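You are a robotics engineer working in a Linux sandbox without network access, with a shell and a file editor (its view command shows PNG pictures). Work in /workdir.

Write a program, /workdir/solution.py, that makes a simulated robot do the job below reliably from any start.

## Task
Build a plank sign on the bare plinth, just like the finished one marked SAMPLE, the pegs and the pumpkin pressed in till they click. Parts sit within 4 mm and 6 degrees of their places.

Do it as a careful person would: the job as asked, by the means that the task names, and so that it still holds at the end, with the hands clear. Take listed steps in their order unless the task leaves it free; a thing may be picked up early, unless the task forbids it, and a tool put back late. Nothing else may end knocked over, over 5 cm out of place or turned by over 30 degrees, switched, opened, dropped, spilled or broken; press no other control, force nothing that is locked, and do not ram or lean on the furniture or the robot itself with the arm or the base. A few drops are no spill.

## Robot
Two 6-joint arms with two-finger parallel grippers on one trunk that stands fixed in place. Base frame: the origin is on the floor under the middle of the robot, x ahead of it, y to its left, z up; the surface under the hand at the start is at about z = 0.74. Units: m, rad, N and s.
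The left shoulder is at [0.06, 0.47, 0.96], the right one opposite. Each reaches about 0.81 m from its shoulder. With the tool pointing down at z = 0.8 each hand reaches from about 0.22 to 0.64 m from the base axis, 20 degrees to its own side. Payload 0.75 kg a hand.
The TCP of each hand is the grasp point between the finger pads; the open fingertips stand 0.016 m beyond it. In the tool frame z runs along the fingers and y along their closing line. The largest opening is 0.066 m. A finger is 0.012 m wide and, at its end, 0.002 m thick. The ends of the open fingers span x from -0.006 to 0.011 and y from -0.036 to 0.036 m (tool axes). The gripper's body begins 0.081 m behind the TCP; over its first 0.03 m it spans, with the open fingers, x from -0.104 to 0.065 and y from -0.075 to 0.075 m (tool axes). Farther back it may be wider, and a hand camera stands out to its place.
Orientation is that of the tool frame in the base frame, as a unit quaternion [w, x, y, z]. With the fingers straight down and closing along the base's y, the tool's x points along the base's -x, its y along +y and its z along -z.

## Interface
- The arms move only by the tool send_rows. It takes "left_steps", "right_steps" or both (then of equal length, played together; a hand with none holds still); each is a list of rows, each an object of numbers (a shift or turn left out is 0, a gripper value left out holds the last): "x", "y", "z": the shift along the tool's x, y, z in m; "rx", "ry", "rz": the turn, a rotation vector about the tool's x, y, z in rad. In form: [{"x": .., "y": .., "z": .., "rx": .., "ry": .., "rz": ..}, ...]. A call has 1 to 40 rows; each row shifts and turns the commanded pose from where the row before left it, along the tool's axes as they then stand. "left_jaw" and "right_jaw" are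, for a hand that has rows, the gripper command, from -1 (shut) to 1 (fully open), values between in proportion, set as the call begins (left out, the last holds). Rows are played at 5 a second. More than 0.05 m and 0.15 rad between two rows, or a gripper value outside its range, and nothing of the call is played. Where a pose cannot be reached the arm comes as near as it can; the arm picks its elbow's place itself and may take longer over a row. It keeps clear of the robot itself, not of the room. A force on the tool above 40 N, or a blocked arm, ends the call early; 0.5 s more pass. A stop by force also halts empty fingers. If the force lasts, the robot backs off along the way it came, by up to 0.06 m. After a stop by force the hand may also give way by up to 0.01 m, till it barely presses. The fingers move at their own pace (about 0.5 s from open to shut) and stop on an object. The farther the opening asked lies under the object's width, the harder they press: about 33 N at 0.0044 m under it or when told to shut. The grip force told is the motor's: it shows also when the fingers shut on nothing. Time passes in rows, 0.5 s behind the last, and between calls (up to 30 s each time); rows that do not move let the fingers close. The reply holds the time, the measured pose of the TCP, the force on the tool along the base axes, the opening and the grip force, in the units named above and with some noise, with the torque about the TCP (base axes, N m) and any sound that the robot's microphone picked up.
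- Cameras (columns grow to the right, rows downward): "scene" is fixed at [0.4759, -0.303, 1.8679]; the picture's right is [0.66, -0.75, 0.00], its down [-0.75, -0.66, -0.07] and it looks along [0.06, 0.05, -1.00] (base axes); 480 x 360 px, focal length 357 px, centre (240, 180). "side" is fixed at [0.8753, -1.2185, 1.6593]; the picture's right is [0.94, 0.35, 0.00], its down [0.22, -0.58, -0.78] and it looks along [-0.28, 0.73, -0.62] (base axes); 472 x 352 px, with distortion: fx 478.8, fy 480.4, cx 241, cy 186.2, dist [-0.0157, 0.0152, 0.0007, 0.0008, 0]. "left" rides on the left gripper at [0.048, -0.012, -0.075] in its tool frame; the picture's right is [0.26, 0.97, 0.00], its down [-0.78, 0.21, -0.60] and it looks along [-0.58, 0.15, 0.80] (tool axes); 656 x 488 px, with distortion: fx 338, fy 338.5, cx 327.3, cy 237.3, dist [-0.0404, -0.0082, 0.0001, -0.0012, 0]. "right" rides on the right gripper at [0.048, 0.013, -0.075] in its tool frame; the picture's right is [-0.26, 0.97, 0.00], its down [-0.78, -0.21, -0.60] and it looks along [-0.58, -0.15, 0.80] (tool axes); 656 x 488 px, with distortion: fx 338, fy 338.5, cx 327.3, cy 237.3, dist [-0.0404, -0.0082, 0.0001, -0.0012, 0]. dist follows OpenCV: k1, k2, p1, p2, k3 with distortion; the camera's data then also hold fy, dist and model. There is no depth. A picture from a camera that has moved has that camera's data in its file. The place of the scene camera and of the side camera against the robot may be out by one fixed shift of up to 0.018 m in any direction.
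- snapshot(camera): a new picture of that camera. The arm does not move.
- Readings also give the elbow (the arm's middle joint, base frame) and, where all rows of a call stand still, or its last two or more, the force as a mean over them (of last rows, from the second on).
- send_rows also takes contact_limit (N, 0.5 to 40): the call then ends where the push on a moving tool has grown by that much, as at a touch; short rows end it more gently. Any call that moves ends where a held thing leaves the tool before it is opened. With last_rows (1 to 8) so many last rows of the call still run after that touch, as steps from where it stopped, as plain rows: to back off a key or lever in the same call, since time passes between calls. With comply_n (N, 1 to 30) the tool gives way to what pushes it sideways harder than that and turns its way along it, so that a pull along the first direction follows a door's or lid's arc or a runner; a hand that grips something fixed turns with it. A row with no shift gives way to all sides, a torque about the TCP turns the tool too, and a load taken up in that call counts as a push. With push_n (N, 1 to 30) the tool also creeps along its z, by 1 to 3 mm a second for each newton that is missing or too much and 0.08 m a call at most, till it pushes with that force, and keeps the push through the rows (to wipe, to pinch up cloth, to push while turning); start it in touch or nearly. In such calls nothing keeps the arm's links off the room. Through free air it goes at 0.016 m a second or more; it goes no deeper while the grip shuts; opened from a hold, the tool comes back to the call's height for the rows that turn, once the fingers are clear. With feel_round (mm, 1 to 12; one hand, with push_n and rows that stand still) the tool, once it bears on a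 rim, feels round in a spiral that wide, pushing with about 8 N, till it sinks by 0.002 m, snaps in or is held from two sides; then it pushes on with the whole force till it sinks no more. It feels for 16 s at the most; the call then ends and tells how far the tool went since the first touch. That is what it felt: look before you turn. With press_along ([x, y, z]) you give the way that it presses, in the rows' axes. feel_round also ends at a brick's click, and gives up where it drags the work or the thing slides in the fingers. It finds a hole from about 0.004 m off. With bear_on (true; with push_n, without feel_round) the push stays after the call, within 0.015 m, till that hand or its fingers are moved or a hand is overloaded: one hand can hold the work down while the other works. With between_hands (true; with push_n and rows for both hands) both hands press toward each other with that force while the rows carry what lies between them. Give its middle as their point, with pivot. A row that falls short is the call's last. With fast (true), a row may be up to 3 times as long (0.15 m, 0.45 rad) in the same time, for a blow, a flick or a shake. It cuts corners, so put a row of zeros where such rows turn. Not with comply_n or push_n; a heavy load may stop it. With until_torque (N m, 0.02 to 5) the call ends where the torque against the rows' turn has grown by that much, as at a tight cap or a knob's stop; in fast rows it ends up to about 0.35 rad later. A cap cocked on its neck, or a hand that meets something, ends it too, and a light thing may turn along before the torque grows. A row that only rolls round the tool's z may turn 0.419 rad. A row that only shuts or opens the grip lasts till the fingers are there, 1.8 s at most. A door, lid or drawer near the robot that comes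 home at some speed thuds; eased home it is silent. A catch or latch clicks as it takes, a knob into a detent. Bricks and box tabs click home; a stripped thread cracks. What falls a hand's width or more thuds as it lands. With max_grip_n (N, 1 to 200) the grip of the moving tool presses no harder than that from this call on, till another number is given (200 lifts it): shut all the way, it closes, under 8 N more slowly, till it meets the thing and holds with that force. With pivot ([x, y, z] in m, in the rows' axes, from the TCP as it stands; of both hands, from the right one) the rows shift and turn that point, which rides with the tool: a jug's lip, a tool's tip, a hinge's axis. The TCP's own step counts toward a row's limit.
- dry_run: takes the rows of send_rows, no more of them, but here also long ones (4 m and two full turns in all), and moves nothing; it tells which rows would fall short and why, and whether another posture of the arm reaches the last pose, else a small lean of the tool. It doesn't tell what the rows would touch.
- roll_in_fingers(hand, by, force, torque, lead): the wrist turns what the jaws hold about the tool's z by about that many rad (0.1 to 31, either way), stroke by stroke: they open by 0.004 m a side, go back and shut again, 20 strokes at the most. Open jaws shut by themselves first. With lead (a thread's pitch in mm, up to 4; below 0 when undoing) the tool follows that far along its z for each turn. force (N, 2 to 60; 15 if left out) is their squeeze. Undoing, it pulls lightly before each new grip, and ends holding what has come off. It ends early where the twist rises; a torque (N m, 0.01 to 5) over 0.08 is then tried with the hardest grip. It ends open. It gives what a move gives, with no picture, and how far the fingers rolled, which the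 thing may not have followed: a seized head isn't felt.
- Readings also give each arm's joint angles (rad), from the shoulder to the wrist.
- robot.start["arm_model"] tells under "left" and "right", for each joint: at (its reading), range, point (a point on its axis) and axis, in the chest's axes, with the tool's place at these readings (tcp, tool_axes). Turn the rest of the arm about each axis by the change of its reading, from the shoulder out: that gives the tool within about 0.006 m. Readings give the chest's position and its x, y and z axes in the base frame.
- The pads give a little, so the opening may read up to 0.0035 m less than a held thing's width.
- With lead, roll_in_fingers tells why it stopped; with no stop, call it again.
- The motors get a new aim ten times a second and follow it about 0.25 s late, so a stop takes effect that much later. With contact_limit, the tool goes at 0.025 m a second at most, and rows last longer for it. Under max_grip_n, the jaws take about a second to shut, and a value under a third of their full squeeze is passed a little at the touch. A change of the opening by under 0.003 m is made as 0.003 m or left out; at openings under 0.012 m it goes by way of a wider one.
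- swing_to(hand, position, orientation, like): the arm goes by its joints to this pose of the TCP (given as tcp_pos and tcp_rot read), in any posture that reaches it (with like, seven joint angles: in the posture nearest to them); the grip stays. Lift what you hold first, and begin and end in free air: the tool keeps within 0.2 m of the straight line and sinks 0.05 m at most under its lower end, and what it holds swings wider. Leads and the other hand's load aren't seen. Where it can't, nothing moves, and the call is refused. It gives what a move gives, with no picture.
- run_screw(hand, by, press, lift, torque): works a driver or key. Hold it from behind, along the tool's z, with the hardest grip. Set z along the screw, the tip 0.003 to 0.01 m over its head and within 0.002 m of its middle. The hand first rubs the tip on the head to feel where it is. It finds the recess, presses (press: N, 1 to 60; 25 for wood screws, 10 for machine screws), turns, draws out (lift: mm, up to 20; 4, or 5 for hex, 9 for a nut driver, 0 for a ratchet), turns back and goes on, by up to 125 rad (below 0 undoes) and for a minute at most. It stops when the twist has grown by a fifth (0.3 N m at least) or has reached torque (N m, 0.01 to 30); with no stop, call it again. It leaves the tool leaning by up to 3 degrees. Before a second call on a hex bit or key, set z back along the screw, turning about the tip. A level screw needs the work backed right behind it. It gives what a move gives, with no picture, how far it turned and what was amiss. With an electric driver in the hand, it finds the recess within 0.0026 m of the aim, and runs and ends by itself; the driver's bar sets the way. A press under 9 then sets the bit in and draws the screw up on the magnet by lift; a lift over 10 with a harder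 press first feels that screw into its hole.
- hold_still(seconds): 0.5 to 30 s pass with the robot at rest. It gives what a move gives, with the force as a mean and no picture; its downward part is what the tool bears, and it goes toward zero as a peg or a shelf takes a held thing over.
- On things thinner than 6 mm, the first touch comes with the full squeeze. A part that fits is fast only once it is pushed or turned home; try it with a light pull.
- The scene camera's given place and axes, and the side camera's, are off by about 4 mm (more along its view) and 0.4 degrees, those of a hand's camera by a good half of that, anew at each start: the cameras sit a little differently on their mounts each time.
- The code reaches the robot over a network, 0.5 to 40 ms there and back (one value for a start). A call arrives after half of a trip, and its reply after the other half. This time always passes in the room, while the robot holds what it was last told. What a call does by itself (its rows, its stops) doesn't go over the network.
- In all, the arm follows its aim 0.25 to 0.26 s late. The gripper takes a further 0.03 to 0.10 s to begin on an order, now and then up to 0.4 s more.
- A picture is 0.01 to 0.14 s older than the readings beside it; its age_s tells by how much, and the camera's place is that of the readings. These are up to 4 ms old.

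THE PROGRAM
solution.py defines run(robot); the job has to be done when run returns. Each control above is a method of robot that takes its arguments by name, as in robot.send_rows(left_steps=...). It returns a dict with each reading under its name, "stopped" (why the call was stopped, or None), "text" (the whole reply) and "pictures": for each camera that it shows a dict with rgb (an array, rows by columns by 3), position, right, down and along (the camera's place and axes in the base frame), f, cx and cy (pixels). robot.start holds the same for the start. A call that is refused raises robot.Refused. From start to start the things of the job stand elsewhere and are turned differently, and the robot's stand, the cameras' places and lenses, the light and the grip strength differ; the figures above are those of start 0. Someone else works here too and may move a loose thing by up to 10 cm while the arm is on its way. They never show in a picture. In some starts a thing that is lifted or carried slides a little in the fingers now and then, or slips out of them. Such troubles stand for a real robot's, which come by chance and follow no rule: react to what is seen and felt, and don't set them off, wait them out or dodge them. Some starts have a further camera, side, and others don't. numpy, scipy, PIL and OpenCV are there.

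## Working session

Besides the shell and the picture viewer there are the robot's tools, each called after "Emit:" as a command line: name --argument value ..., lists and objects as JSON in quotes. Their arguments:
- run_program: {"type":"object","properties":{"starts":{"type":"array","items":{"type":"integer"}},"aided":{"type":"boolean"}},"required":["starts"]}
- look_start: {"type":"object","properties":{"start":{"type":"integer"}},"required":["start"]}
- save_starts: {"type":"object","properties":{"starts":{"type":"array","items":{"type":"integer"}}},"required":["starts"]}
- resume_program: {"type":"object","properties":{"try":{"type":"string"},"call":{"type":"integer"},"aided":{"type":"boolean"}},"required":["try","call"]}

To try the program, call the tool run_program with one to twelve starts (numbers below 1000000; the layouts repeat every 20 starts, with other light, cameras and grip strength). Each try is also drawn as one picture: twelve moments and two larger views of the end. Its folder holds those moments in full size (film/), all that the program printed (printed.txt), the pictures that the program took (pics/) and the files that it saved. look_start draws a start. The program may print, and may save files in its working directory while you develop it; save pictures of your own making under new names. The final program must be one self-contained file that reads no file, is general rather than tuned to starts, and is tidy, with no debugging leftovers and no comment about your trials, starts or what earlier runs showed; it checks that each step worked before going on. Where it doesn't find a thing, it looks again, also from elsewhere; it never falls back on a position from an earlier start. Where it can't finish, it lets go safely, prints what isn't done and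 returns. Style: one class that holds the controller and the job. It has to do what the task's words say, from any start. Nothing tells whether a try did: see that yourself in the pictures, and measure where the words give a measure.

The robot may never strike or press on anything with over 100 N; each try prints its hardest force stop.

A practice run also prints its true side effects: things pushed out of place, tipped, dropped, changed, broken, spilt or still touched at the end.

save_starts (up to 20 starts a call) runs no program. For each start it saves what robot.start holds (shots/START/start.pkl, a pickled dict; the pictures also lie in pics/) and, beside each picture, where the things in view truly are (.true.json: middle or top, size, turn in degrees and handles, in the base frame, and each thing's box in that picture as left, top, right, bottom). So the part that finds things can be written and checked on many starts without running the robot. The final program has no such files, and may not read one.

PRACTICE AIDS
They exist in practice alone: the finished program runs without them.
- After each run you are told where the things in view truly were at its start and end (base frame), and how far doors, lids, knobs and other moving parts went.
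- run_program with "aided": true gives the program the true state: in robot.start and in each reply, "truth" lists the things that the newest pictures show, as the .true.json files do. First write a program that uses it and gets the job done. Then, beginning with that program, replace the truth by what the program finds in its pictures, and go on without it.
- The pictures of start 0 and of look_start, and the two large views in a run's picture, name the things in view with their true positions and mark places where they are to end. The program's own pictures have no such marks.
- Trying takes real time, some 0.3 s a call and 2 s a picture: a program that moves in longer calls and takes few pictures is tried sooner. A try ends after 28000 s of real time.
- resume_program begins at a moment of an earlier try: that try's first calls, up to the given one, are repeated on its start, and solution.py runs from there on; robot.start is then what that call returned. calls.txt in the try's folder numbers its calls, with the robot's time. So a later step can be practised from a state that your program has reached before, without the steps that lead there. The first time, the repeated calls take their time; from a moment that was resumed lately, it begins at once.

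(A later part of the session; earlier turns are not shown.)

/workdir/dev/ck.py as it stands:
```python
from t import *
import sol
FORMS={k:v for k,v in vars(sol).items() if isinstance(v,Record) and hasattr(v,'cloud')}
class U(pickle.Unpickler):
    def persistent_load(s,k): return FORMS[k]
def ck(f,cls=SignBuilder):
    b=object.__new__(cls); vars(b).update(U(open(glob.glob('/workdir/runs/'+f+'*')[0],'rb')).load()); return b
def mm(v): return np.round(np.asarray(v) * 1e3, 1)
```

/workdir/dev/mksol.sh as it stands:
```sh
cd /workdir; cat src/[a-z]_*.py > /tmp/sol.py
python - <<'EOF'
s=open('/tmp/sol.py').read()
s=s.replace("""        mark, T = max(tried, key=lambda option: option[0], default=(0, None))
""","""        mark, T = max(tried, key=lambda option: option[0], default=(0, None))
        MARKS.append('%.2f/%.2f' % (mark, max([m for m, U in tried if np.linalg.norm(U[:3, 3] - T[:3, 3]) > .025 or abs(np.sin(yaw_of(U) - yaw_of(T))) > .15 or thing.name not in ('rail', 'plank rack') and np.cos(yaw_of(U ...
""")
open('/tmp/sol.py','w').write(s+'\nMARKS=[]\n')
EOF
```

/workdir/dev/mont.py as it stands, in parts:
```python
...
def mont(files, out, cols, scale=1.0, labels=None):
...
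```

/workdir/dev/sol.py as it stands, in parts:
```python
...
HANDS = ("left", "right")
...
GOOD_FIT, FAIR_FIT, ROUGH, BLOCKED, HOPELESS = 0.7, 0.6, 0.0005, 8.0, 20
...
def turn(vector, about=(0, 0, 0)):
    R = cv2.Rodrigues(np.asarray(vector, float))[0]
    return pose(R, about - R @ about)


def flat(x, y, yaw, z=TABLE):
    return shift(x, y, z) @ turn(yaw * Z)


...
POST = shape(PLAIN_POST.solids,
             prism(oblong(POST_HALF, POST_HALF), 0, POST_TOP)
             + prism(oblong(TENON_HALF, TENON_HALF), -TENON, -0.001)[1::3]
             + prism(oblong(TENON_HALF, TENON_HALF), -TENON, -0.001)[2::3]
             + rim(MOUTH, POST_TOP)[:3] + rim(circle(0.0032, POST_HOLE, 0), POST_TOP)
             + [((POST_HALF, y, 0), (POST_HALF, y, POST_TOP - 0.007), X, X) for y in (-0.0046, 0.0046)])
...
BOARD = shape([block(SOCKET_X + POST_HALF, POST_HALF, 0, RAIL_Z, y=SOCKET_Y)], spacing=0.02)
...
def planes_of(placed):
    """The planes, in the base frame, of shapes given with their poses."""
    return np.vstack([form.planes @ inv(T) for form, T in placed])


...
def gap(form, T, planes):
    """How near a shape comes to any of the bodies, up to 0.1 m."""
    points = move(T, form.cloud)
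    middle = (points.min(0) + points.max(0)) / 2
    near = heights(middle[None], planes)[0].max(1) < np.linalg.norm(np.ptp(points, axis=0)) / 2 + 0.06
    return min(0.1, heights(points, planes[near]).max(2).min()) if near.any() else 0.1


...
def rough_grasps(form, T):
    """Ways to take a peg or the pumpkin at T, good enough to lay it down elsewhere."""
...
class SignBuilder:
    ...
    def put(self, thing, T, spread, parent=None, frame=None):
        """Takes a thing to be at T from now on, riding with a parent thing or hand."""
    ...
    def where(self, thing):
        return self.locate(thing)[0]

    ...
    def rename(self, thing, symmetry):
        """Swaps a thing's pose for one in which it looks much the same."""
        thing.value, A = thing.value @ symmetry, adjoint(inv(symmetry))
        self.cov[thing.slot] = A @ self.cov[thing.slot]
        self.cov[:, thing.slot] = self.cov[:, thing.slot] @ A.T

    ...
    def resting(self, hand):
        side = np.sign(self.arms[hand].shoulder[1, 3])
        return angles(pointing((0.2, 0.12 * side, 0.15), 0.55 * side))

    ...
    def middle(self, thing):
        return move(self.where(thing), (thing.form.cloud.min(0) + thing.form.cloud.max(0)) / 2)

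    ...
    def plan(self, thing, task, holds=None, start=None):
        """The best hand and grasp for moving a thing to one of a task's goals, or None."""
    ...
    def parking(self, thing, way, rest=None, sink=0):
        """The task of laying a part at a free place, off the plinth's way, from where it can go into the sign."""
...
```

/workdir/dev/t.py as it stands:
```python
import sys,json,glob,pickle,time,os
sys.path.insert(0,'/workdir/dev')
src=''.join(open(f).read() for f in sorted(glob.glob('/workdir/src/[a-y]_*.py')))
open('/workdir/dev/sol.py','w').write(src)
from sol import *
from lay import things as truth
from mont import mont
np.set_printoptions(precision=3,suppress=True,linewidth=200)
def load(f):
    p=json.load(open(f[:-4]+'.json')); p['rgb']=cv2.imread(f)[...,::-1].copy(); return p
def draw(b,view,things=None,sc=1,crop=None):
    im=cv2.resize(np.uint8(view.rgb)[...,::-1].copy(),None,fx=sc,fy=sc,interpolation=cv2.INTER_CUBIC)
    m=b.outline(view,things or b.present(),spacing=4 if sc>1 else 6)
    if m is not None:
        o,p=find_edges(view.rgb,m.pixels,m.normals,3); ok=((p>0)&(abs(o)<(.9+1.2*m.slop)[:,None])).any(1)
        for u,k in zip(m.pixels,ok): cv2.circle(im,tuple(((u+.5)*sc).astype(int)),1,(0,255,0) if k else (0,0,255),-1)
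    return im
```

Emit:
run_program --starts '[372,373,374,375,376,377,378,379,382,383,385,389]' --aided false

```text
start 372: the program ran to its end; ended at 1034 s after 385 calls; force stops 0; side effects: none; picture: runs/080_start372/film.png
truly, at the start (base frame, m): bare sign plinth middle [0.687, -0.16, 0.753], turned 158.0 degrees; grooved post middle [0.49, -0.431, 0.856], turned -179.0 degrees; grooved post middle [0.492, -0.521, 0.856], turned -89.0 degrees; green plank middle [0.444, 0.085, 0.764], turned -92.0 degrees; orange plank middle [0.547, 0.082, 0.764], turned -92.0 degrees; white plank middle [0.34, 0.088, 0.764], turned -92.0 degrees; red plank middle [0.495, 0.083, 0.764], turned -92.0 degrees; yellow plank middle [0.392, 0.086, 0.764], turned -92.0 degrees; sign cap rail middle [0.444, -0.185, 0.748], turned -92.0 degrees; cream pumpkin peg middle [0.355, -0.204, 0.754], turned 71.0 degrees; cream pumpkin peg middle [0.683, -0.442, 0.754], turned 62.0 degrees; orange wooden pumpkin middle [0.55, -0.371, 0.762], turned -42.0 degrees; plank rack middle [0.444, 0.085, 0.746], turned -92.0 degrees; post and peg rack middle [0.441, -0.477, 0.758], turned -89.0 degrees
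truly, at the end (base frame, m): bare sign plinth middle [0.39, -0.13, 0.753], turned 166.0 degrees; grooved post middle [0.288, -0.127, 0.846], turned -14.0 degrees; grooved post middle [0.482, -0.176, 0.846], turned 166.0 degrees; green plank middle [0.385, -0.152, 0.784], turned 166.0 degrees; orange plank middle [0.385, -0.151, 0.82], turned 166.0 degrees; white plank middle [0.384, -0.151, 0.856], turned 166.0 degrees; red plank middle [0.385, -0.152, 0.892], turned 166.0 degrees; yellow plank middle [0.386, -0.152, 0.928], turned 166.0 degrees; sign cap rail middle [0.384, -0.151, 0.955], turned 166.0 degrees; cream pumpkin peg middle [0.355, -0.204, 0.754], turned 71.0 degrees; cream pumpkin peg middle [0.284, -0.126, 0.962], turned -58.0 degrees; orange wooden pumpkin middle [0.314, -0.084, 0.777], turned -39.0 degrees; post and peg rack middle [0.441, -0.477, 0.758], turned -89.0 degrees
Not set in: peg (the peg can't be moved to a better place).

start 373: the program ran to its end; ended at 1159 s after 426 calls; force stops 0; side effects: none; picture: runs/080_start373/film.png
truly, at the start (base frame, m): bare sign plinth middle [0.574, 0.047, 0.753], turned 123.0 degrees; grooved post middle [0.596, -0.2, 0.856], turned -153.0 degrees; grooved post middle [0.637, -0.28, 0.856], turned -63.0 degrees; green plank middle [0.511, 0.335, 0.764], turned -97.0 degrees; orange plank middle [0.614, 0.323, 0.764], turned -97.0 degrees; white plank middle [0.408, 0.348, 0.764], turned -97.0 degrees; red plank middle [0.563, 0.329, 0.764], turned -97.0 degrees; yellow plank middle [0.46, 0.342, 0.764], turned -97.0 degrees; sign cap rail middle [0.279, 0.079, 0.748], turned 94.0 degrees; cream pumpkin peg middle [0.267, -0.23, 0.754], turned -116.0 degrees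; cream pumpkin peg middle [0.396, 0.05, 0.754], turned 126.0 degrees; orange wooden pumpkin middle [0.372, -0.126, 0.762], turned 170.0 degrees; plank rack middle [0.511, 0.335, 0.746], turned -97.0 degrees
truly, at the end (base frame, m): bare sign plinth middle [0.293, 0.019, 0.753], turned 88.0 degrees; grooved post middle [0.275, 0.12, 0.846], turned -92.0 degrees; grooved post middle [0.268, -0.08, 0.846], turned 88.0 degrees; green plank middle [0.271, 0.02, 0.784], turned 88.0 degrees; orange plank middle [0.271, 0.02, 0.82], turned 88.0 degrees; white plank middle [0.271, 0.02, 0.856], turned 88.0 degrees; red plank middle [0.271, 0.02, 0.892], turned 88.0 degrees; yellow plank middle [0.271, 0.021, 0.928], turned 88.0 degrees; sign cap rail middle [0.271, 0.02, 0.955], turned 88.0 degrees; cream pumpkin peg middle [0.268, -0.083, 0.963], turned -77.0 degrees; cream pumpkin peg middle [0.275, 0.124, 0.962], turned 44.0 degrees; orange wooden pumpkin middle [0.322, 0.103, 0.777], turned -75.0 degrees
The sign is built.

start 374: the program ran to its end; ended at 1194 s after 444 calls; force stops 0; side effects: none; picture: runs/080_start374/film.png
truly, at the start (base frame, m): bare sign plinth middle [0.621, -0.067, 0.753], turned -70.0 degrees; grooved post middle [0.535, -0.355, 0.856], turned 180.0 degrees; grooved post middle [0.535, -0.445, 0.856], turned -90.0 degrees; green plank middle [0.493, 0.239, 0.764], turned -97.0 degrees; orange plank middle [0.596, 0.226, 0.764], turned -97.0 degrees; white plank middle [0.389, 0.252, 0.764], turned -97.0 degrees; red plank middle [0.544, 0.233, 0.764], turned -97.0 degrees; yellow plank middle [0.441, 0.246, 0.764], turned -97.0 degrees; sign cap rail middle [0.438, -0.057, 0.748], turned 96.0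 degrees; cream pumpkin peg middle [0.352, -0.296, 0.754], turned -165.0 degrees; cream pumpkin peg middle [0.685, -0.401, 0.754], turned -63.0 degrees; orange wooden pumpkin middle [0.342, -0.42, 0.762], turned 0.0 degrees; plank rack middle [0.493, 0.239, 0.746], turned -97.0 degrees; post and peg rack middle [0.485, -0.4, 0.758], turned -90.0 degrees; finished sample sign middle [0.721, 0.27, 0.867], turned -88.0 degrees
truly, at the end (base frame, m): bare sign plinth middle [0.361, -0.013, 0.753], turned -3.0 degrees; grooved post middle [0.262, 0.013, 0.846], turned -3.0 degrees; grooved post middle [0.462, 0.005, 0.846], turned 178.0 degrees; green plank middle [0.362, 0.009, 0.784], turned -2.0 degrees; orange plank middle [0.363, 0.009, 0.82], turned -2.0 degrees; white plank middle [0.362, 0.009, 0.856], turned -2.0 degrees; red plank middle [0.362, 0.009, 0.892], turned -2.0 degrees; yellow plank middle [0.362, 0.009, 0.928], turned -2.0 degrees; sign cap rail middle [0.361, 0.01, 0.955], turned 178.0 degrees; cream pumpkin peg middle [0.466, 0.005, 0.963], turned -108.0 degrees; cream pumpkin peg middle [0.258, 0.013, 0.962], turned 170.0 degrees; orange wooden pumpkin middle [0.445, -0.043, 0.777], turned 165.0 degrees
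The sign is built.

start 375: the program ran to its end; ended at 1129 s after 410 calls; force stops 0; side effects: none; picture: runs/080_start375/film.png
truly, at the start (base frame, m): bare sign plinth middle [0.586, -0.192, 0.753], turned -4.0 degrees; grooved post middle [0.489, -0.469, 0.856], turned -179.0 degrees; grooved post middle [0.491, -0.559, 0.856], turned -89.0 degrees; green plank middle [0.449, 0.098, 0.764], turned -77.0 degrees; orange plank middle [0.55, 0.121, 0.764], turned -77.0 degrees; white plank middle [0.347, 0.075, 0.764], turned -77.0 degrees; red plank middle [0.5, 0.11, 0.764], turned -77.0 degrees; yellow plank middle [0.398, 0.087, 0.764], turned -77.0 degrees; sign cap rail middle [0.38, -0.333, 0.748], turned 165.0 degrees; cream pumpkin peg middle [0.352, -0.192, 0.754], turned 135.0 degrees; cream pumpkin peg middle [0.62, -0.45, 0.754], turned -33.0 degrees; orange wooden pumpkin middle [0.545, -0.317, 0.762], turned 29.0 degrees; plank rack middle [0.449, 0.098, 0.746], turned -77.0 degrees; post and peg rack middle [0.44, -0.516, 0.758], turned -89.0 degrees
truly, at the end (base frame, m): bare sign plinth middle [0.351, -0.137, 0.753], turned -32.0 degrees; grooved post middle [0.279, -0.065, 0.846], turned -32.0 degrees; grooved post middle [0.448, -0.172, 0.846], turned 147.0 degrees; green plank middle [0.364, -0.119, 0.784], turned -32.0 degrees; orange plank middle [0.363, -0.118, 0.82], turned -32.0 degrees; white plank middle [0.363, -0.118, 0.856], turned -33.0 degrees; red plank middle [0.363, -0.118, 0.892], turned -33.0 degrees; yellow plank middle [0.364, -0.119, 0.928], turned -33.0 degrees; sign cap rail middle [0.363, -0.119, 0.955], turned -33.0 degrees; cream pumpkin peg middle [0.451, -0.175, 0.962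], turned -41.0 degrees; cream pumpkin peg middle [0.275, -0.063, 0.962], turned -152.0 degrees; orange wooden pumpkin middle [0.409, -0.205, 0.777], turned -36.0 degrees; post and peg rack middle [0.44, -0.516, 0.758], turned -89.0 degrees
The sign is built.

start 376: the program ran to its end; ended at 1395 s after 521 calls; force stops 0; side effects: none; picture: runs/080_start376/film.png
truly, at the start (base frame, m): bare sign plinth middle [0.369, 0.279, 0.753], turned 84.0 degrees; grooved post middle [0.527, -0.227, 0.856], turned 172.0 degrees; grooved post middle [0.515, -0.316, 0.856], turned -98.0 degrees; green plank middle [0.625, 0.364, 0.764], turned -100.0 degrees; orange plank middle [0.727, 0.345, 0.764], turned -100.0 degrees; white plank middle [0.522, 0.383, 0.764], turned -100.0 degrees; red plank middle [0.676, 0.354, 0.764], turned -100.0 degrees; yellow plank middle [0.573, 0.373, 0.764], turned -100.0 degrees; sign cap rail middle [0.526, 0.045, 0.748], turned 172.0 degrees; cream pumpkin peg middle [0.249, -0.212, 0.754], turned -140.0 degrees; cream pumpkin peg middle [0.704, -0.137, 0.754], turned 6.0 degrees; orange wooden pumpkin middle [0.595, -0.058, 0.762], turned -174.0 degrees; post and peg rack middle [0.472, -0.265, 0.758], turned -98.0 degrees; plank rack middle [0.625, 0.364, 0.746], turned -100.0 degrees
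truly, at the end (base frame, m): bare sign plinth middle [0.31, 0.077, 0.753], turned 91.0 degrees; grooved post middle [0.286, 0.176, 0.846], turned -89.0 degrees; grooved post middle [0.29, -0.024, 0.846], turned 91.0 degrees; green plank middle [0.288, 0.076, 0.784], turned 91.0 degrees; orange plank middle [0.288, 0.076, 0.82], turned 91.0 degrees; white plank middle [0.289, 0.076, 0.856], turned 91.0 degrees; red plank middle [0.288, 0.076, 0.892], turned 91.0 degrees; yellow plank middle [0.289, 0.076, 0.928], turned 91.0 degrees; sign cap rail middle [0.289, 0.077, 0.955], turned 91.0 degrees; cream pumpkin peg middle [0.286, 0.18, 0.962], turned -122.0 degrees; cream pumpkin peg middle [0.291, -0.027, 0.962], turned -41.0 degrees; orange wooden pumpkin middle [0.334, 0.162, 0.777], turned 40.0 degrees
The sign is built.

start 377: the program ran to its end; ended at 1129 s after 416 calls; force stops 0; side effects: none; picture: runs/080_start377/film.png
truly, at the start (base frame, m): bare sign plinth middle [0.586, -0.16, 0.753], turned 21.0 degrees; grooved post middle [0.535, -0.355, 0.856], turned 180.0 degrees; grooved post middle [0.535, -0.445, 0.856], turned -90.0 degrees; green plank middle [0.565, 0.244, 0.764], turned -89.0 degrees; orange plank middle [0.669, 0.245, 0.764], turned -89.0 degrees; white plank middle [0.461, 0.243, 0.764], turned -89.0 degrees; red plank middle [0.617, 0.245, 0.764], turned -89.0 degrees; yellow plank middle [0.513, 0.244, 0.764], turned -89.0 degrees; sign cap rail middle [0.41, 0.004, 0.748], turned 0.0 degrees; cream pumpkin peg middle [0.36, -0.296, 0.754], turned 55.0 degrees; cream pumpkin peg middle [0.72, -0.324, 0.754], turned -59.0 degrees; orange wooden pumpkin middle [0.354, -0.452, 0.762], turned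 160.0 degrees; post and peg rack middle [0.485, -0.4, 0.758], turned -90.0 degrees
truly, at the end (base frame, m): bare sign plinth middle [0.354, -0.021, 0.753], turned -4.0 degrees; grooved post middle [0.256, 0.008, 0.846], turned -4.0 degrees; grooved post middle [0.455, -0.007, 0.846], turned 176.0 degrees; green plank middle [0.356, 0.001, 0.784], turned -4.0 degrees; orange plank middle [0.356, 0.0, 0.82], turned -4.0 degrees; white plank middle [0.356, 0.0, 0.856], turned -4.0 degrees; red plank middle [0.355, 0.0, 0.892], turned -4.0 degrees; yellow plank middle [0.355, 0.0, 0.928], turned -4.0 degrees; sign cap rail middle [0.355, 0.0, 0.955], turned -4.0 degrees; cream pumpkin peg middle [0.252, 0.008, 0.962], turned -152.0 degrees; cream pumpkin peg middle [0.459, -0.008, 0.962], turned -109.0 degrees; orange wooden pumpkin middle [0.436, -0.054, 0.777], turned -97.0 degrees
The sign is built.

start 378: the program ran to its end; ended at 1186 s after 427 calls; force stops 0; side effects: none; picture: runs/080_start378/film.png
truly, at the start (base frame, m): bare sign plinth middle [0.402, -0.121, 0.753], turned -17.0 degrees; grooved post middle [0.563, -0.457, 0.856], turned -159.0 degrees; grooved post middle [0.594, -0.542, 0.856], turned -69.0 degrees; green plank middle [0.56, 0.138, 0.764], turned -113.0 degrees; orange plank middle [0.655, 0.097, 0.764], turned -113.0 degrees; white plank middle [0.464, 0.179, 0.764], turned -113.0 degrees; red plank middle [0.608, 0.117, 0.764], turned -113.0 degrees; yellow plank middle [0.512, 0.158, 0.764], turned -113.0 degrees; sign cap rail middle [0.329, -0.398, 0.748], turned 77.0 degrees; cream pumpkin peg middle [0.668, -0.219, 0.754], turned -110.0 degrees; cream pumpkin peg middle [0.466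, -0.253, 0.754], turned 25.0 degrees; orange wooden pumpkin middle [0.679, -0.57, 0.762], turned 16.0 degrees; post and peg rack middle [0.532, -0.517, 0.758], turned -69.0 degrees; plank rack middle [0.56, 0.138, 0.746], turned -113.0 degrees
truly, at the end (base frame, m): bare sign plinth middle [0.297, 0.034, 0.753], turned 96.0 degrees; grooved post middle [0.264, 0.131, 0.846], turned -83.0 degrees; grooved post middle [0.287, -0.068, 0.846], turned 96.0 degrees; green plank middle [0.275, 0.032, 0.784], turned 96.0 degrees; orange plank middle [0.276, 0.032, 0.82], turned 96.0 degrees; white plank middle [0.276, 0.032, 0.856], turned 96.0 degrees; red plank middle [0.275, 0.032, 0.892], turned 96.0 degrees; yellow plank middle [0.275, 0.032, 0.928], turned 97.0 degrees; sign cap rail middle [0.275, 0.033, 0.955], turned -84.0 degrees; cream pumpkin peg middle [0.287, -0.072, 0.962], turned -173.0 degrees; cream pumpkin peg middle [0.264, 0.135, 0.962], turned -159.0 degrees; orange wooden pumpkin middle [0.314, 0.121, 0.777], turned -68.0 degrees; post and peg rack middle [0.532, -0.517, 0.758], turned -69.0 degrees
The sign is built.

start 379: the program ran to its end; ended at 1006 s after 381 calls; force stops 0; side effects: none; picture: runs/080_start379/film.png
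truly, at the start (base frame, m): bare sign plinth middle [0.553, 0.012, 0.753], turned -90.0 degrees; grooved post middle [0.516, -0.232, 0.856], turned -175.0 degrees; grooved post middle [0.523, -0.322, 0.856], turned -85.0 degrees; green plank middle [0.41, 0.298, 0.764], turned -82.0 degrees; orange plank middle [0.513, 0.313, 0.764], turned -82.0 degrees; white plank middle [0.307, 0.283, 0.764], turned -82.0 degrees; red plank middle [0.462, 0.305, 0.764], turned -82.0 degrees; yellow plank middle [0.359, 0.29, 0.764], turned -82.0 degrees; sign cap rail middle [0.38, 0.004, 0.748], turned -55.0 degrees; cream pumpkin peg middle [0.615, -0.349, 0.754], turned -93.0 degrees; cream pumpkin peg middle [0.248, -0.165, 0.754], turned 78.0 degrees; orange wooden pumpkin middle [0.279, -0.059, 0.762], turned 20.0 degrees; plank rack middle [0.41, 0.298, 0.746], turned -82.0 degrees; post and peg rack middle [0.47, -0.281, 0.758], turned -85.0 degrees
truly, at the end (base frame, m): bare sign plinth middle [0.362, 0.073, 0.753], turned -179.0 degrees; grooved post middle [0.462, 0.052, 0.846], turned -179.0 degrees; grooved post middle [0.262, 0.05, 0.846], turned 0.0 degrees; green plank middle [0.362, 0.051, 0.784], turned -179.0 degrees; orange plank middle [0.361, 0.051, 0.82], turned -180.0 degrees; white plank middle [0.362, 0.051, 0.856], turned -179.0 degrees; red plank middle [0.362, 0.051, 0.892], turned -179.0 degrees; yellow plank middle [0.362, 0.051, 0.928], turned -180.0 degrees; sign cap rail middle [0.362, 0.051, 0.955], turned -180.0 degrees; cream pumpkin peg middle [0.466, 0.052, 0.963], turned -46.0 degrees; cream pumpkin peg middle [0.258, 0.05, 0.962], turned -88.0 degrees; orange wooden pumpkin middle [0.276, 0.098, 0.777], turned -145.0 degrees
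The sign is built.

start 382: the program ran to its end; ended at 1070 s after 407 calls; force stops 0; side effects: none; picture: runs/080_start382/film.png
truly, at the start (base frame, m): bare sign plinth middle [0.637, 0.091, 0.753], turned -5.0 degrees; grooved post middle [0.606, -0.154, 0.856], turned 157.0 degrees; grooved post middle [0.572, -0.237, 0.856], turned -113.0 degrees; green plank middle [0.506, 0.375, 0.764], turned -77.0 degrees; orange plank middle [0.607, 0.398, 0.764], turned -77.0 degrees; white plank middle [0.404, 0.353, 0.764], turned -77.0 degrees; red plank middle [0.557, 0.387, 0.764], turned -77.0 degrees; yellow plank middle [0.455, 0.364, 0.764], turned -77.0 degrees; sign cap rail middle [0.32, 0.077, 0.748], turned 27.0 degrees; cream pumpkin peg middle [0.363, -0.111, 0.754], turned -135.0 degrees; cream pumpkin peg middle [0.31, -0.261, 0.754], turned 20.0 degrees; orange wooden pumpkin middle [0.256, 0.051, 0.778], turned 159.0 degrees; plank rack middle [0.506, 0.375, 0.746], turned -77.0 degrees; post and peg rack middle [0.543, -0.176, 0.758], turned -113.0 degrees
truly, at the end (base frame, m): bare sign plinth middle [0.356, 0.042, 0.753], turned 23.0 degrees; grooved post middle [0.44, 0.102, 0.846], turned -157.0 degrees; grooved post middle [0.256, 0.024, 0.846], turned 23.0 degrees; green plank middle [0.349, 0.063, 0.784], turned 23.0 degrees; orange plank middle [0.348, 0.063, 0.82], turned 23.0 degrees; white plank middle [0.347, 0.063, 0.856], turned 23.0 degrees; red plank middle [0.349, 0.063, 0.892], turned 23.0 degrees; yellow plank middle [0.348, 0.062, 0.928], turned 23.0 degrees; sign cap rail middle [0.348, 0.063, 0.955], turned -157.0 degrees; cream pumpkin peg middle [0.444, 0.103, 0.962], turned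 -93.0 degrees; cream pumpkin peg middle [0.252, 0.022, 0.962], turned -168.0 degrees; orange wooden pumpkin middle [0.445, 0.051, 0.777], turned 92.0 degrees
The sign is built.

start 383: the program ran to its end; ended at 1058 s after 401 calls; force stops 0; side effects: none; picture: runs/080_start383/film.png
truly, at the start (base frame, m): bare sign plinth middle [0.693, -0.223, 0.753], turned -130.0 degrees; grooved post middle [0.435, -0.421, 0.856], turned -157.0 degrees; grooved post middle [0.47, -0.504, 0.856], turned -67.0 degrees; green plank middle [0.503, 0.124, 0.764], turned -85.0 degrees; orange plank middle [0.606, 0.133, 0.764], turned -85.0 degrees; white plank middle [0.399, 0.115, 0.764], turned -85.0 degrees; red plank middle [0.554, 0.128, 0.764], turned -85.0 degrees; yellow plank middle [0.451, 0.12, 0.764], turned -85.0 degrees; sign cap rail middle [0.498, -0.184, 0.748], turned -95.0 degrees; cream pumpkin peg middle [0.366, -0.045, 0.754], turned 124.0 degrees; cream pumpkin peg middle [0.588, -0.448, 0.754], turned -8.0 degrees; orange wooden pumpkin middle [0.416, -0.266, 0.762], turned -62.0 degrees; plank rack middle [0.503, 0.124, 0.746], turned -85.0 degrees; post and peg rack middle [0.406, -0.482, 0.758], turned -67.0 degrees
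truly, at the end (base frame, m): bare sign plinth middle [0.344, -0.095, 0.753], turned -36.0 degrees; grooved post middle [0.276, -0.018, 0.846], turned -36.0 degrees; grooved post middle [0.438, -0.136, 0.846], turned 144.0 degrees; green plank middle [0.357, -0.077, 0.784], turned -36.0 degrees; orange plank middle [0.356, -0.076, 0.82], turned -36.0 degrees; white plank middle [0.357, -0.078, 0.856], turned -36.0 degrees; red plank middle [0.357, -0.077, 0.892], turned -36.0 degrees; yellow plank middle [0.357, -0.078, 0.928], turned -36.0 degrees; sign cap rail middle [0.356, -0.077, 0.955], turned 144.0 degrees; cream pumpkin peg middle [0.273, -0.016, 0.962], turned -126.0 degrees; cream pumpkin peg middle [0.441, -0.138, 0.962], turned 129.0 degrees; orange wooden pumpkin middle [0.397, -0.166, 0.777], turned -20.0 degrees; post and peg rack middle [0.406, -0.482, 0.758], turned -67.0 degrees
The sign is built.

start 385: the program ran to its end; ended at 1037 s after 382 calls; force stops 0; side effects: none; picture: runs/080_start385/film.png
truly, at the start (base frame, m): bare sign plinth middle [0.414, 0.009, 0.753], turned 178.0 degrees; grooved post middle [0.519, -0.326, 0.856], turned 169.0 degrees; grooved post middle [0.502, -0.414, 0.856], turned -101.0 degrees; green plank middle [0.497, 0.218, 0.764], turned -89.0 degrees; orange plank middle [0.601, 0.22, 0.764], turned -89.0 degrees; white plank middle [0.393, 0.215, 0.764], turned -89.0 degrees; red plank middle [0.549, 0.219, 0.764], turned -89.0 degrees; yellow plank middle [0.445, 0.217, 0.764], turned -89.0 degrees; sign cap rail middle [0.625, -0.156, 0.748], turned -88.0 degrees; cream pumpkin peg middle [0.402, -0.139, 0.754], turned 124.0 degrees; cream pumpkin peg middle [0.392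, -0.279, 0.775], turned -63.0 degrees; orange wooden pumpkin middle [0.559, -0.111, 0.762], turned -80.0 degrees; plank rack middle [0.497, 0.218, 0.746], turned -89.0 degrees; post and peg rack middle [0.461, -0.361, 0.758], turned -101.0 degrees
truly, at the end (base frame, m): bare sign plinth middle [0.292, 0.057, 0.753], turned 100.0 degrees; grooved post middle [0.289, -0.045, 0.846], turned 101.0 degrees; grooved post middle [0.253, 0.152, 0.846], turned -80.0 degrees; green plank middle [0.271, 0.053, 0.784], turned 100.0 degrees; orange plank middle [0.271, 0.054, 0.82], turned 100.0 degrees; white plank middle [0.271, 0.053, 0.856], turned 100.0 degrees; red plank middle [0.271, 0.053, 0.892], turned 100.0 degrees; yellow plank middle [0.271, 0.053, 0.928], turned 100.0 degrees; sign cap rail middle [0.271, 0.054, 0.955], turned -80.0 degrees; cream pumpkin peg middle [0.289, -0.049, 0.962], turned -45.0 degrees; cream pumpkin peg middle [0.253, 0.155, 0.962], turned -137.0 degrees; orange wooden pumpkin middle [0.303, 0.145, 0.777], turned 101.0 degrees
The sign is built.

start 389: the program ran to its end; ended at 1087 s after 403 calls; force stops 0; side effects: none; picture: runs/080_start389/film.png
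truly, at the start (base frame, m): bare sign plinth middle [0.627, -0.101, 0.753], turned 91.0 degrees; grooved post middle [0.617, -0.313, 0.856], turned 178.0 degrees; grooved post middle [0.614, -0.403, 0.856], turned -92.0 degrees; green plank middle [0.539, 0.232, 0.764], turned -76.0 degrees; orange plank middle [0.64, 0.258, 0.764], turned -76.0 degrees; white plank middle [0.439, 0.207, 0.764], turned -76.0 degrees; red plank middle [0.59, 0.245, 0.764], turned -76.0 degrees; yellow plank middle [0.489, 0.22, 0.764], turned -76.0 degrees; sign cap rail middle [0.295, -0.19, 0.748], turned 74.0 degrees; cream pumpkin peg middle [0.389, -0.153, 0.754], turned -166.0 degrees; cream pumpkin peg middle [0.5, -0.458, 0.774], turned -56.0 degrees; orange wooden pumpkin middle [0.5, -0.207, 0.762], turned 48.0 degrees; post and peg rack middle [0.565, -0.356, 0.758], turned -92.0 degrees; plank rack middle [0.539, 0.232, 0.746], turned -76.0 degrees
truly, at the end (base frame, m): bare sign plinth middle [0.359, -0.018, 0.753], turned -7.0 degrees; grooved post middle [0.262, 0.017, 0.846], turned -7.0 degrees; grooved post middle [0.461, -0.008, 0.846], turned 173.0 degrees; green plank middle [0.363, 0.004, 0.784], turned -7.0 degrees; orange plank middle [0.361, 0.004, 0.82], turned -7.0 degrees; white plank middle [0.361, 0.004, 0.856], turned -7.0 degrees; red plank middle [0.362, 0.004, 0.892], turned -7.0 degrees; yellow plank middle [0.362, 0.004, 0.928], turned -7.0 degrees; sign cap rail middle [0.362, 0.004, 0.955], turned 173.0 degrees; cream pumpkin peg middle [0.465, -0.009, 0.962], turned -128.0 degrees; cream pumpkin peg middle [0.258, 0.017, 0.963], turned 78.0 degrees; orange wooden pumpkin middle [0.44, -0.054, 0.777], turned -140.0 degrees
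The sign is built.
```

```bash
cd /workdir; ls runs/080_start372/pics | tail -24 | tr '\n' ' '; tail -45 runs/080_start372/calls.txt | tr '\n' ';'; cat runs/080_start372/printed.txt; ls runs/*start232/ck* runs/*start252/ck* runs/*start272/ck* runs/*start212/ck* 2>/dev/null | tail -30
```

```text
371_right.json 371_right.png 382_left.json 382_left.png 385_left.json 385_left.png 390_left.json 390_left.png 394_right.json 394_right.png 407_left.json 407_left.png 409_left.json 409_left.png 415_left.json 415_left.png 421_left.json 421_left.png 428_scene.json 428_scene.png 431_right.json 431_right.png 433_right.json 433_right.png 341 899.5 s send_rows;342 901.9 s send_rows;343 901.9 s snapshot;344 909.9 s send_rows;345 911.6 s send_rows;346 911.6 s snapshot;347 912.7 s send_rows;348 913.9 s send_rows;349 916.6 s send_rows;350 918.9 s send_rows;351 921.6 s send_rows;352 924.0 s send_rows;353 926.3 s send_rows;354 927.4 s send_rows;355 929.9 s send_rows;356 938.1 s send_rows;357 940.3 s send_rows;358 944.8 s send_rows;359 944.8 s snapshot;360 950.9 s send_rows;361 950.9 s snapshot;362 953.5 s send_rows;363 955.8 s send_rows;364 958.2 s send_rows;365 960.9 s send_rows;366 960.9 s snapshot;367 963.4 s send_rows;368 965.5 s send_rows;369 968.2 s send_rows;370 970.9 s send_rows;371 973.6 s send_rows;372 973.7 s snapshot;373 976.7 s send_rows;374 978.2 s send_rows;375 979.3 s send_rows;376 981.5 s send_rows;377 997.8 s send_rows;378 1001.5 s send_rows;379 1001.5 s snapshot;380 1007.6 s send_rows;381 1008.7 s send_rows;382 1008.8 s snapshot;383 1016.4 s send_rows;384 1016.4 s snapshot;385 1034.3 s send_rows;Not set in: peg (the peg can't be moved to a better place).
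runs/063_start232/ck_043_draw_near.pkl
runs/063_start232/ck_058_drag.pkl
runs/063_start232/ck_076_mount_pumpkin.pkl
runs/063_start232/ck_116_mount_post.pkl
runs/063_start232/ck_145_mount_post.pkl
runs/063_start232/ck_174_mount_plank.pkl
runs/063_start232/ck_201_mount_plank.pkl
runs/063_start232/ck_242_mount_plank.pkl
runs/063_start232/ck_268_mount_plank.pkl
runs/063_start232/ck_298_mount_plank.pkl
runs/063_start232/ck_325_mount_rail.pkl
runs/063_start232/ck_348_mount_peg.pkl
runs/063_start232/ck_386_mount_peg.pkl
runs/063_start232/ck_435_end.pkl
runs/079_start232/ck_047_draw_near.pkl
runs/079_start232/ck_062_drag.pkl
runs/079_start232/ck_080_end.pkl
```

View /workdir/runs/080_start372/film.png

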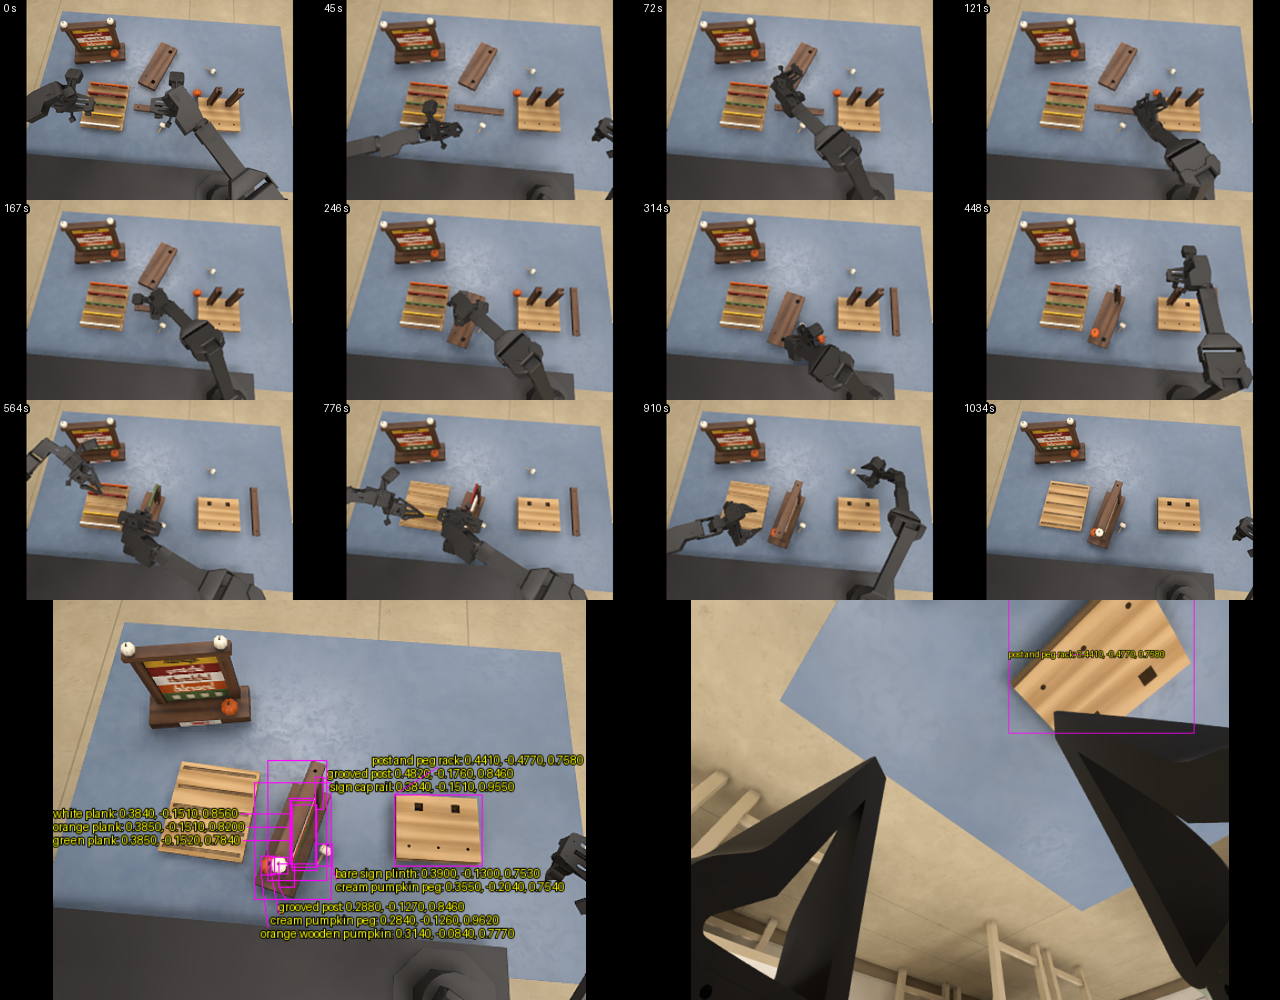

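```bash
cd /workdir; sh dev/mksol.sh; cd dev; cat > t_.py <<'E'
from ck import *
from sol import *
import time
def state(yaw=166, xy=(0.39,-0.13), other=True):
    s=ck('079_start232/ck_080_end')
    e=(0.001,)*6
    s.put(s.plinth, flat(*xy,np.radians(yaw)), e)
    for th in [s.pumpkin]+s.posts+s.planks+[s.rail]:
        if th.name=='post': th.form=POST
        s.put(th, s.task(th).goals[0], e, s.plinth); th.seated=True
    near=min(s.pegs,key=lambda p:s.middle(p)[0]); far=[p for p in s.pegs if p is not near][0]
    if other:
        G=min(s.task(far).goals,key=lambda G:G[0,3]); s.put(far,G,e,s.plinth); far.seated=True
    for h in HANDS: s.arms[h].q=s.resting(h)
    return s,near
for yaw in (166,162):
    s,p=state(yaw)
    t0=time.time()
    print(yaw, s.middle(p), s.where(p)[:3,2], 'gap', gap(p.form,s.where(p),planes_of([(BOARD,s.where(s.plinth))])))
    pl=s.plan(p,s.task(p)); print('direct', pl and (pl.cost,pl.hand))
    s.rename(p, turn(np.arctan2(*s.where(p)[2, 1::-1]) * Z))
    task=s.parking(p,[s.where(s.plinth)]); task.sink=0.003
    print('extra', np.sort(task.extra)[:5], BLOCKED, HOPELESS)
    holds=rough_grasps(p.form,s.where(p))
    pl=s.plan(p,task,holds); print('park', pl and (pl.cost,pl.hand,pl.poses[0][:3,3]))
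    if pl:
        p2=s.plan(p,s.task(p),start=pl.poses[0]); print('on', p2 and p2.cost)
    pl=s.plan(p,Record(goals=s.where(p)[None],rise=0,sink=0.005,extra=0.0),holds); print('take', pl and (pl.cost,pl.hand))
    print(time.time()-t0)
E
python t_.py
```

```text
166 [ 0.355 -0.203  0.754] [ 0.885 -0.452  0.109] gap 0.02994208
direct (np.float64(2.1161796413568124), 'right')
extra [1.816 1.817 1.834 1.84  1.852] 8.0 20
park (np.float64(3.1395941247934136), 'right', array([ 0.33 , -0.3  ,  0.755]))
on 1.4382102283326776
take (np.float64(2.0018856508490765), 'right')
7.817681312561035
162 [ 0.355 -0.203  0.754] [ 0.885 -0.452  0.109] gap 0.030471649
direct (np.float64(2.112657910492873), 'right')
extra [1.816 1.818 1.838 1.84  1.856] 8.0 20
park (np.float64(3.584536937289773), 'right', array([ 0.33 , -0.3  ,  0.755]))
on 2.031606118114222
take (np.float64(2.190002260899278), 'right')
9.722939014434814
```

```bash
cd /workdir/dev; ls ../runs/080_start372/pics/*.png | xargs -n1 basename | tr '\n' ' '; python - <<'E'
from mont import mont
import glob
fs=sorted(glob.glob('/workdir/runs/080_start372/pics/*.png'))
fs=[f for f in fs if int(f.split('/')[-1][:3])>=385]
mont(fs,'/workdir/dev/a.png',3,0.8,[f.split('/')[-1][:-4] for f in fs])
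E
cat ../src/g_survey.py
```

```text
000_left.png 000_right.png 000_scene.png 000_side.png 006_scene.png 009_left.png 012_left.png 015_left.png 018_left.png 020_left.png 023_left.png 028_right.png 031_right.png 036_right.png 039_right.png 041_right.png 044_right.png 048_right.png 051_right.png 054_right.png 056_right.png 059_right.png 061_right.png 064_right.png 085_right.png 105_right.png 108_right.png 126_right.png 138_left.png 140_left.png 145_left.png 157_right.png 169_left.png 171_left.png 177_left.png 180_left.png 183_left.png 188_right.png 199_left.png 201_left.png 206_left.png 210_left.png 213_left.png 217_left.png 221_right.png 235_left.png 239_left.png 241_left.png 245_left.png 248_left.png 267_right.png 279_left.png 282_left.png 285_left.png 289_left.png 293_right.png 304_left.png 307_left.png 309_left.png 313_left.png 317_right.png 331_left.png 335_left.png 337_left.png 341_left.png 345_right.png 358_left.png 361_left.png 363_left.png 367_left.png 371_right.png 382_left.png 385_left.png 390_left.png 394_right.png 407_left.png 409_left.png 415_left.png 421_left.png 428_scene.png 431_right.png 433_right.png 
    # ------------------------------------------------------------ finding things

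    def middle(self, thing):
        return move(self.where(thing), (thing.form.cloud.min(0) + thing.form.cloud.max(0)) / 2)

    def nearer_hand(self, place):
        """The hand nearer to a place, unless only the other is free."""
        return min(HANDS, key=lambda hand: np.linalg.norm(place - self.arms[hand].shoulder[:3, 3])
                   + bool(self.arms[hand].held))

    def overview(self):
        """A scene picture with the arms out of the way."""
        for hand in HANDS:
            self.rest(hand)
        return self.snap("scene")

    def table_top(self, view):
        """A map of the table, as far as a picture shows it."""
        cells = np.stack(np.meshgrid(np.arange(MAP_SIZE[1]), np.arange(MAP_SIZE[0])), -1)
        points = move(inv(self.eye(view)[0]), np.dstack([cells * CELL + MAP_CORNER, np.full(MAP_SIZE, TABLE)]))
        plain = np.linalg.norm(sample(self.tint_of(view), project(view.lens, points)), axis=2) < 0.2
        plain = cv2.erode(np.uint8(plain & in_picture(view.lens, points)), np.ones((3, 3)))
        _, labels, stats, _ = cv2.connectedComponentsWithStats(plain)
        outline = cv2.convexHull(np.int32(cells[labels == 1 + stats[1:, cv2.CC_STAT_AREA].argmax()]))
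        return cv2.fillConvexPoly(np.zeros(MAP_SIZE, np.uint8), outline, 1)

    def sweeps(self):
        """Hand pictures of the whole table, for what the scene picture doesn't show."""
        for x, y in ((0.35, -0.45), (0.6, -0.45), (0.35, -0.15), (0.6, -0.15), (0.35, 0.15), (0.65, 0.25)):
            target = np.array([x, y, TABLE])
            hand = self.nearer_hand(target)
            planes = self.obstacles()
            postures = [q for q in self.viewpoints(hand, target, (0.38,)) if self.room(hand, q, planes) > 0.06]
            if postures and self.arms[hand].held is None:
                yield self.look_from(hand, min(postures, key=strain))

    def search(self, thing, overview):
        """Finds a thing, first in the scene picture and then from nearer by."""
        find = self.find_part if among(thing, self.parts()) else self.find
        if not any(find(view, thing) for view in itertools.chain([overview], self.sweeps())):
            raise Trouble(f"the {thing.name} is nowhere to be seen")

    def parts(self):
        return self.posts + self.planks + [self.rail] + self.pegs + [self.pumpkin]

    def need(self, *things):
        """Looks for those of the things whose place isn't known: where they last stood, then everywhere."""
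        for thing in things:
            if thing is None or thing.known:
                continue
            thing.form = {"post": PLAIN_POST, "plank": PLANK}.get(thing.name, thing.form)
            if not self.at_home(thing):
                self.search(thing, self.overview())
                if thing.form is PLANK:
                    self.orient(thing)
                elif not among(thing, self.parts()) and not self.confirm(thing, views=2):
                    self.lose(thing)

    def at_home(self, thing):
        """Whether a part is seen in the rack or the sign where it last stood."""
        if thing.home:
            parent, place = thing.home
            self.need(parent)
            self.put(thing, self.where(parent) @ place, PLAY, parent)
            if not self.confirm(thing, views=2):
                thing.parent, thing.known, thing.home = None, False, None
        return thing.known

    def lose(self, thing):
        """Gives up the estimate of a thing, or of what it rides on if that has moved."""
        if thing.parent in HANDS:
            self.arms[thing.parent].held = None
        elif thing.parent is not None and thing.parent.fits is False:
            thing = thing.parent
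        thing.lay = self.where(thing)[:3, 0]
        thing.parent, thing.known, thing.seated = None, False, False
        raise Trouble(f"the {thing.name} is not where it should be")

    def find_part(self, view, thing):
        """Searches a picture for a loose part, and looks at likely places from several sides."""
        knob, places = bool(thing.form.pieces), []
        for T in self.resting_poses(view, thing, self.free_spots(view, 0.006)):
            if all(np.linalg.norm(T[:2, 3] - U[:2, 3]) > (0.04 if knob else 0.1) for U in places):
                places.append(T)
        for T in places[:3]:
            self.put(thing, T, 2.5 * TUMBLE)
            steps = np.linspace(-1, 1, 15) * (0.042 if knob else 0.1)
            spots = np.array(list(itertools.product(steps, steps, [TABLE]))) + self.middle(thing) * (1, 1, 0)
            hand, around, found = self.nearer_hand(self.middle(thing)), [], False
            while len(around) < 3 - knob or (found and knob and len(around) < 4
                                             and self.shaft_points(around, thing) < 10):
                q = self.best_view(hand, [thing], self.middle(thing), (0.2, 0.26) if knob else (0.28, 0.34),
                                   unlike=(around or [None])[-1])
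                if q is None:
                    break
                thing.known = False
                around.append(self.look_from(hand, q))
                found = len(around) >= 3 - knob and self.fit_part(around, thing, spots)
            thing.known = found
            if found:
                return True
        return False

    def shaft_points(self, views, thing):
        outlines = [self.outline(view, [thing]) for view in views]
        return sum((marks.slop < 0.4 * marks.slop.max()).sum() for marks in outlines if marks)

    def confirm(self, thing, hand=None, views=1):
        """Looks at a thing till it has fitted so many pictures; the last of them, or None."""
        view, hand = None, hand or self.nearer_hand(self.middle(thing))
        for _ in range(views + 1):
            view = self.look(hand, self.family(thing), self.middle(thing), unlike=view)
            views -= bool(view and thing.fits)
            if not views:
                return view
        return None

    def survey(self):
        """Finds all things, learns the arms' errors and reads the sample."""
        first = [self.view_of(hand, self.lenses[hand]) for hand in HANDS]
        for hand in HANDS:
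            self.follow(hand, [self.resting(hand)])
        overview = self.overview()
        self.table = self.table_top(overview)
        large = (self.plank_rack, self.sample, self.post_rack, self.plinth, self.rail)
        missing = [thing for thing in large if not self.find(overview, thing)]
        for view in first:
            self.study(view)
        for thing in missing:
            self.search(thing, overview)
        self.persist(self.calibrate, "left", self.plank_rack)
        self.persist(self.sort_planks)
        self.persist(self.calibrate, "right", self.post_rack)
        for post in self.posts:
            self.persist(self.find_groove, post)
        self.study(overview)
        for thing in [self.pumpkin] + self.pegs:
            self.attempt(self.search, thing, overview)

    def calibrate(self, hand, rack):
        """Learns an arm's errors from four views of the large things."""
        view = None
        self.rest(OTHER[hand])
        for thing in (rack, self.plinth, rack, self.rail):
            view = self.look(hand, self.present(but=[self.sample]), self.middle(thing), (0.28, 0.35), unlike=view)

    def find_groove(self, post):
        """Turns the estimate of a post to the quarter whose groove fits."""
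        self.need(post.parent, post)
        view, votes, top = None, np.zeros(4), move(self.where(post), (POST_TOP - 0.02) * Z)
        for _ in range(5):
            view = self.look(self.nearer_hand(top), [post], top, (0.17, 0.22), unlike=view)
            if view and post.fits:
                votes += self.groove_votes(view, post)
            if votes.max() - np.sort(votes)[-2] > 70:
                post.form = POST
                return self.rename(post, turn(votes.argmax() * np.pi / 2 * Z))
        if post.fits is False:
            self.lose(post)
        raise Trouble("a post's groove can't be made out")

    def face(self, view, T):
        """The tints, row by row, of the front of a plank at T, or None if too little of it shows."""
        points = [(x, -0.0052, z) for z in np.linspace(0.008, 0.03, 6) for x in np.linspace(-0.08, 0.08, 33)]
        seen = self.tints_at(view, move(T, points))
        return seen if len(seen) >= 50 and unit((self.eye(view)[0] - T)[:3, 3]) @ T[:3, 1] < -0.25 else None

    def orient(self, plank):
        """Tells a fallen plank's ends by the way it lay before, and its front by the lettering."""
        over = turn(np.pi * X, PLANK_HIGH / 2 * Z)
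        if self.where(plank)[:3, 0] @ plank.lay < 0:
            self.rename(plank, turn(np.pi * Z))
        _, back, top = self.where(plank)[2, :3]
        standing = abs(top) > 0.8
        if top < 0 if standing else back > 0:
            self.rename(plank, over)
        if not standing:
            middle, front = self.middle(plank), -self.where(plank)[:3, 1]
            view = self.look(self.nearer_hand(middle), [plank], middle, facing=front)
            seen = self.face(view, self.where(plank)) if view and plank.fits else None
            if seen is None:
                self.lose(plank)
            plank.form = FACE_UP if np.mean(np.linalg.norm(np.diff(seen, axis=0), axis=1) > 0.1) > 0.08 else FACE_DOWN
            if plank.form is FACE_DOWN:
                self.rename(plank, over)

    def sight_sample(self, view):
        """Fits the sample, of which there is only a rough model, to a picture; whether that worked."""
        before = self.memory()
        for spread in (NUDGE, NUDGE / 3, NUDGE / 6):
            self.doubt(self.sample, spread, shift(self.middle(self.sample)))
            count, share = self.fit(view, [self.sample])
        if count[0] < 25 or share[0] < 0.55:
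            self.recall(before)
            return False
        return True

    def paints(self, thing, planks):
        """The tints of the fronts of planks in a thing, from as many views as it takes."""
        if not thing.known:
            self.search(thing, self.overview())
        found, view = [None] * len(planks), None
        for _ in range(5):
            T = self.where(thing)
            wanted = [plank.value[:3, 3] for plank, paint in zip(planks, found) if paint is None]
            target = move(T, np.mean(wanted, 0) + 0.018 * Z)
            hand = self.nearer_hand(target)
            view = self.look(hand, self.family(thing), target, (0.3, 0.38, 0.46), facing=-T[:3, 1],
                             unlike=None if thing.fits else view)
            if view and thing is self.sample:
                thing.fits = self.sight_sample(view)
            for k, plank in enumerate(planks):
                if found[k] is None and view and thing.fits:
                    found[k] = self.face(view, self.where(thing) @ plank.value)
            if all(paint is not None for paint in found):
                return found
        if thing.fits is False:
            self.lose(thing)
        raise Trouble(f"the colours on the {thing.name} can't be made out")

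    def sort_planks(self):
        """Puts the planks in the order of the sample's, from the bottom up."""
        wanted = self.paints(self.sample, [Record(value=plank_place(k)) for k in range(PLANKS)])
        racked = self.paints(self.plank_rack, self.planks)
        cast = np.mean([a.mean(0) - b.mean(0) for a, b in zip(wanted, racked)], 0)
        apart = [[np.linalg.norm(a[:, None] - b - cast, axis=2).mean() for b in racked] for a in wanted]
        for plank, seen in zip(self.planks, racked):
            plank.colour = tuple(np.median(seen, 0))
        self.planks = [self.planks[k] for k in linear_sum_assignment(apart)[1]]
```

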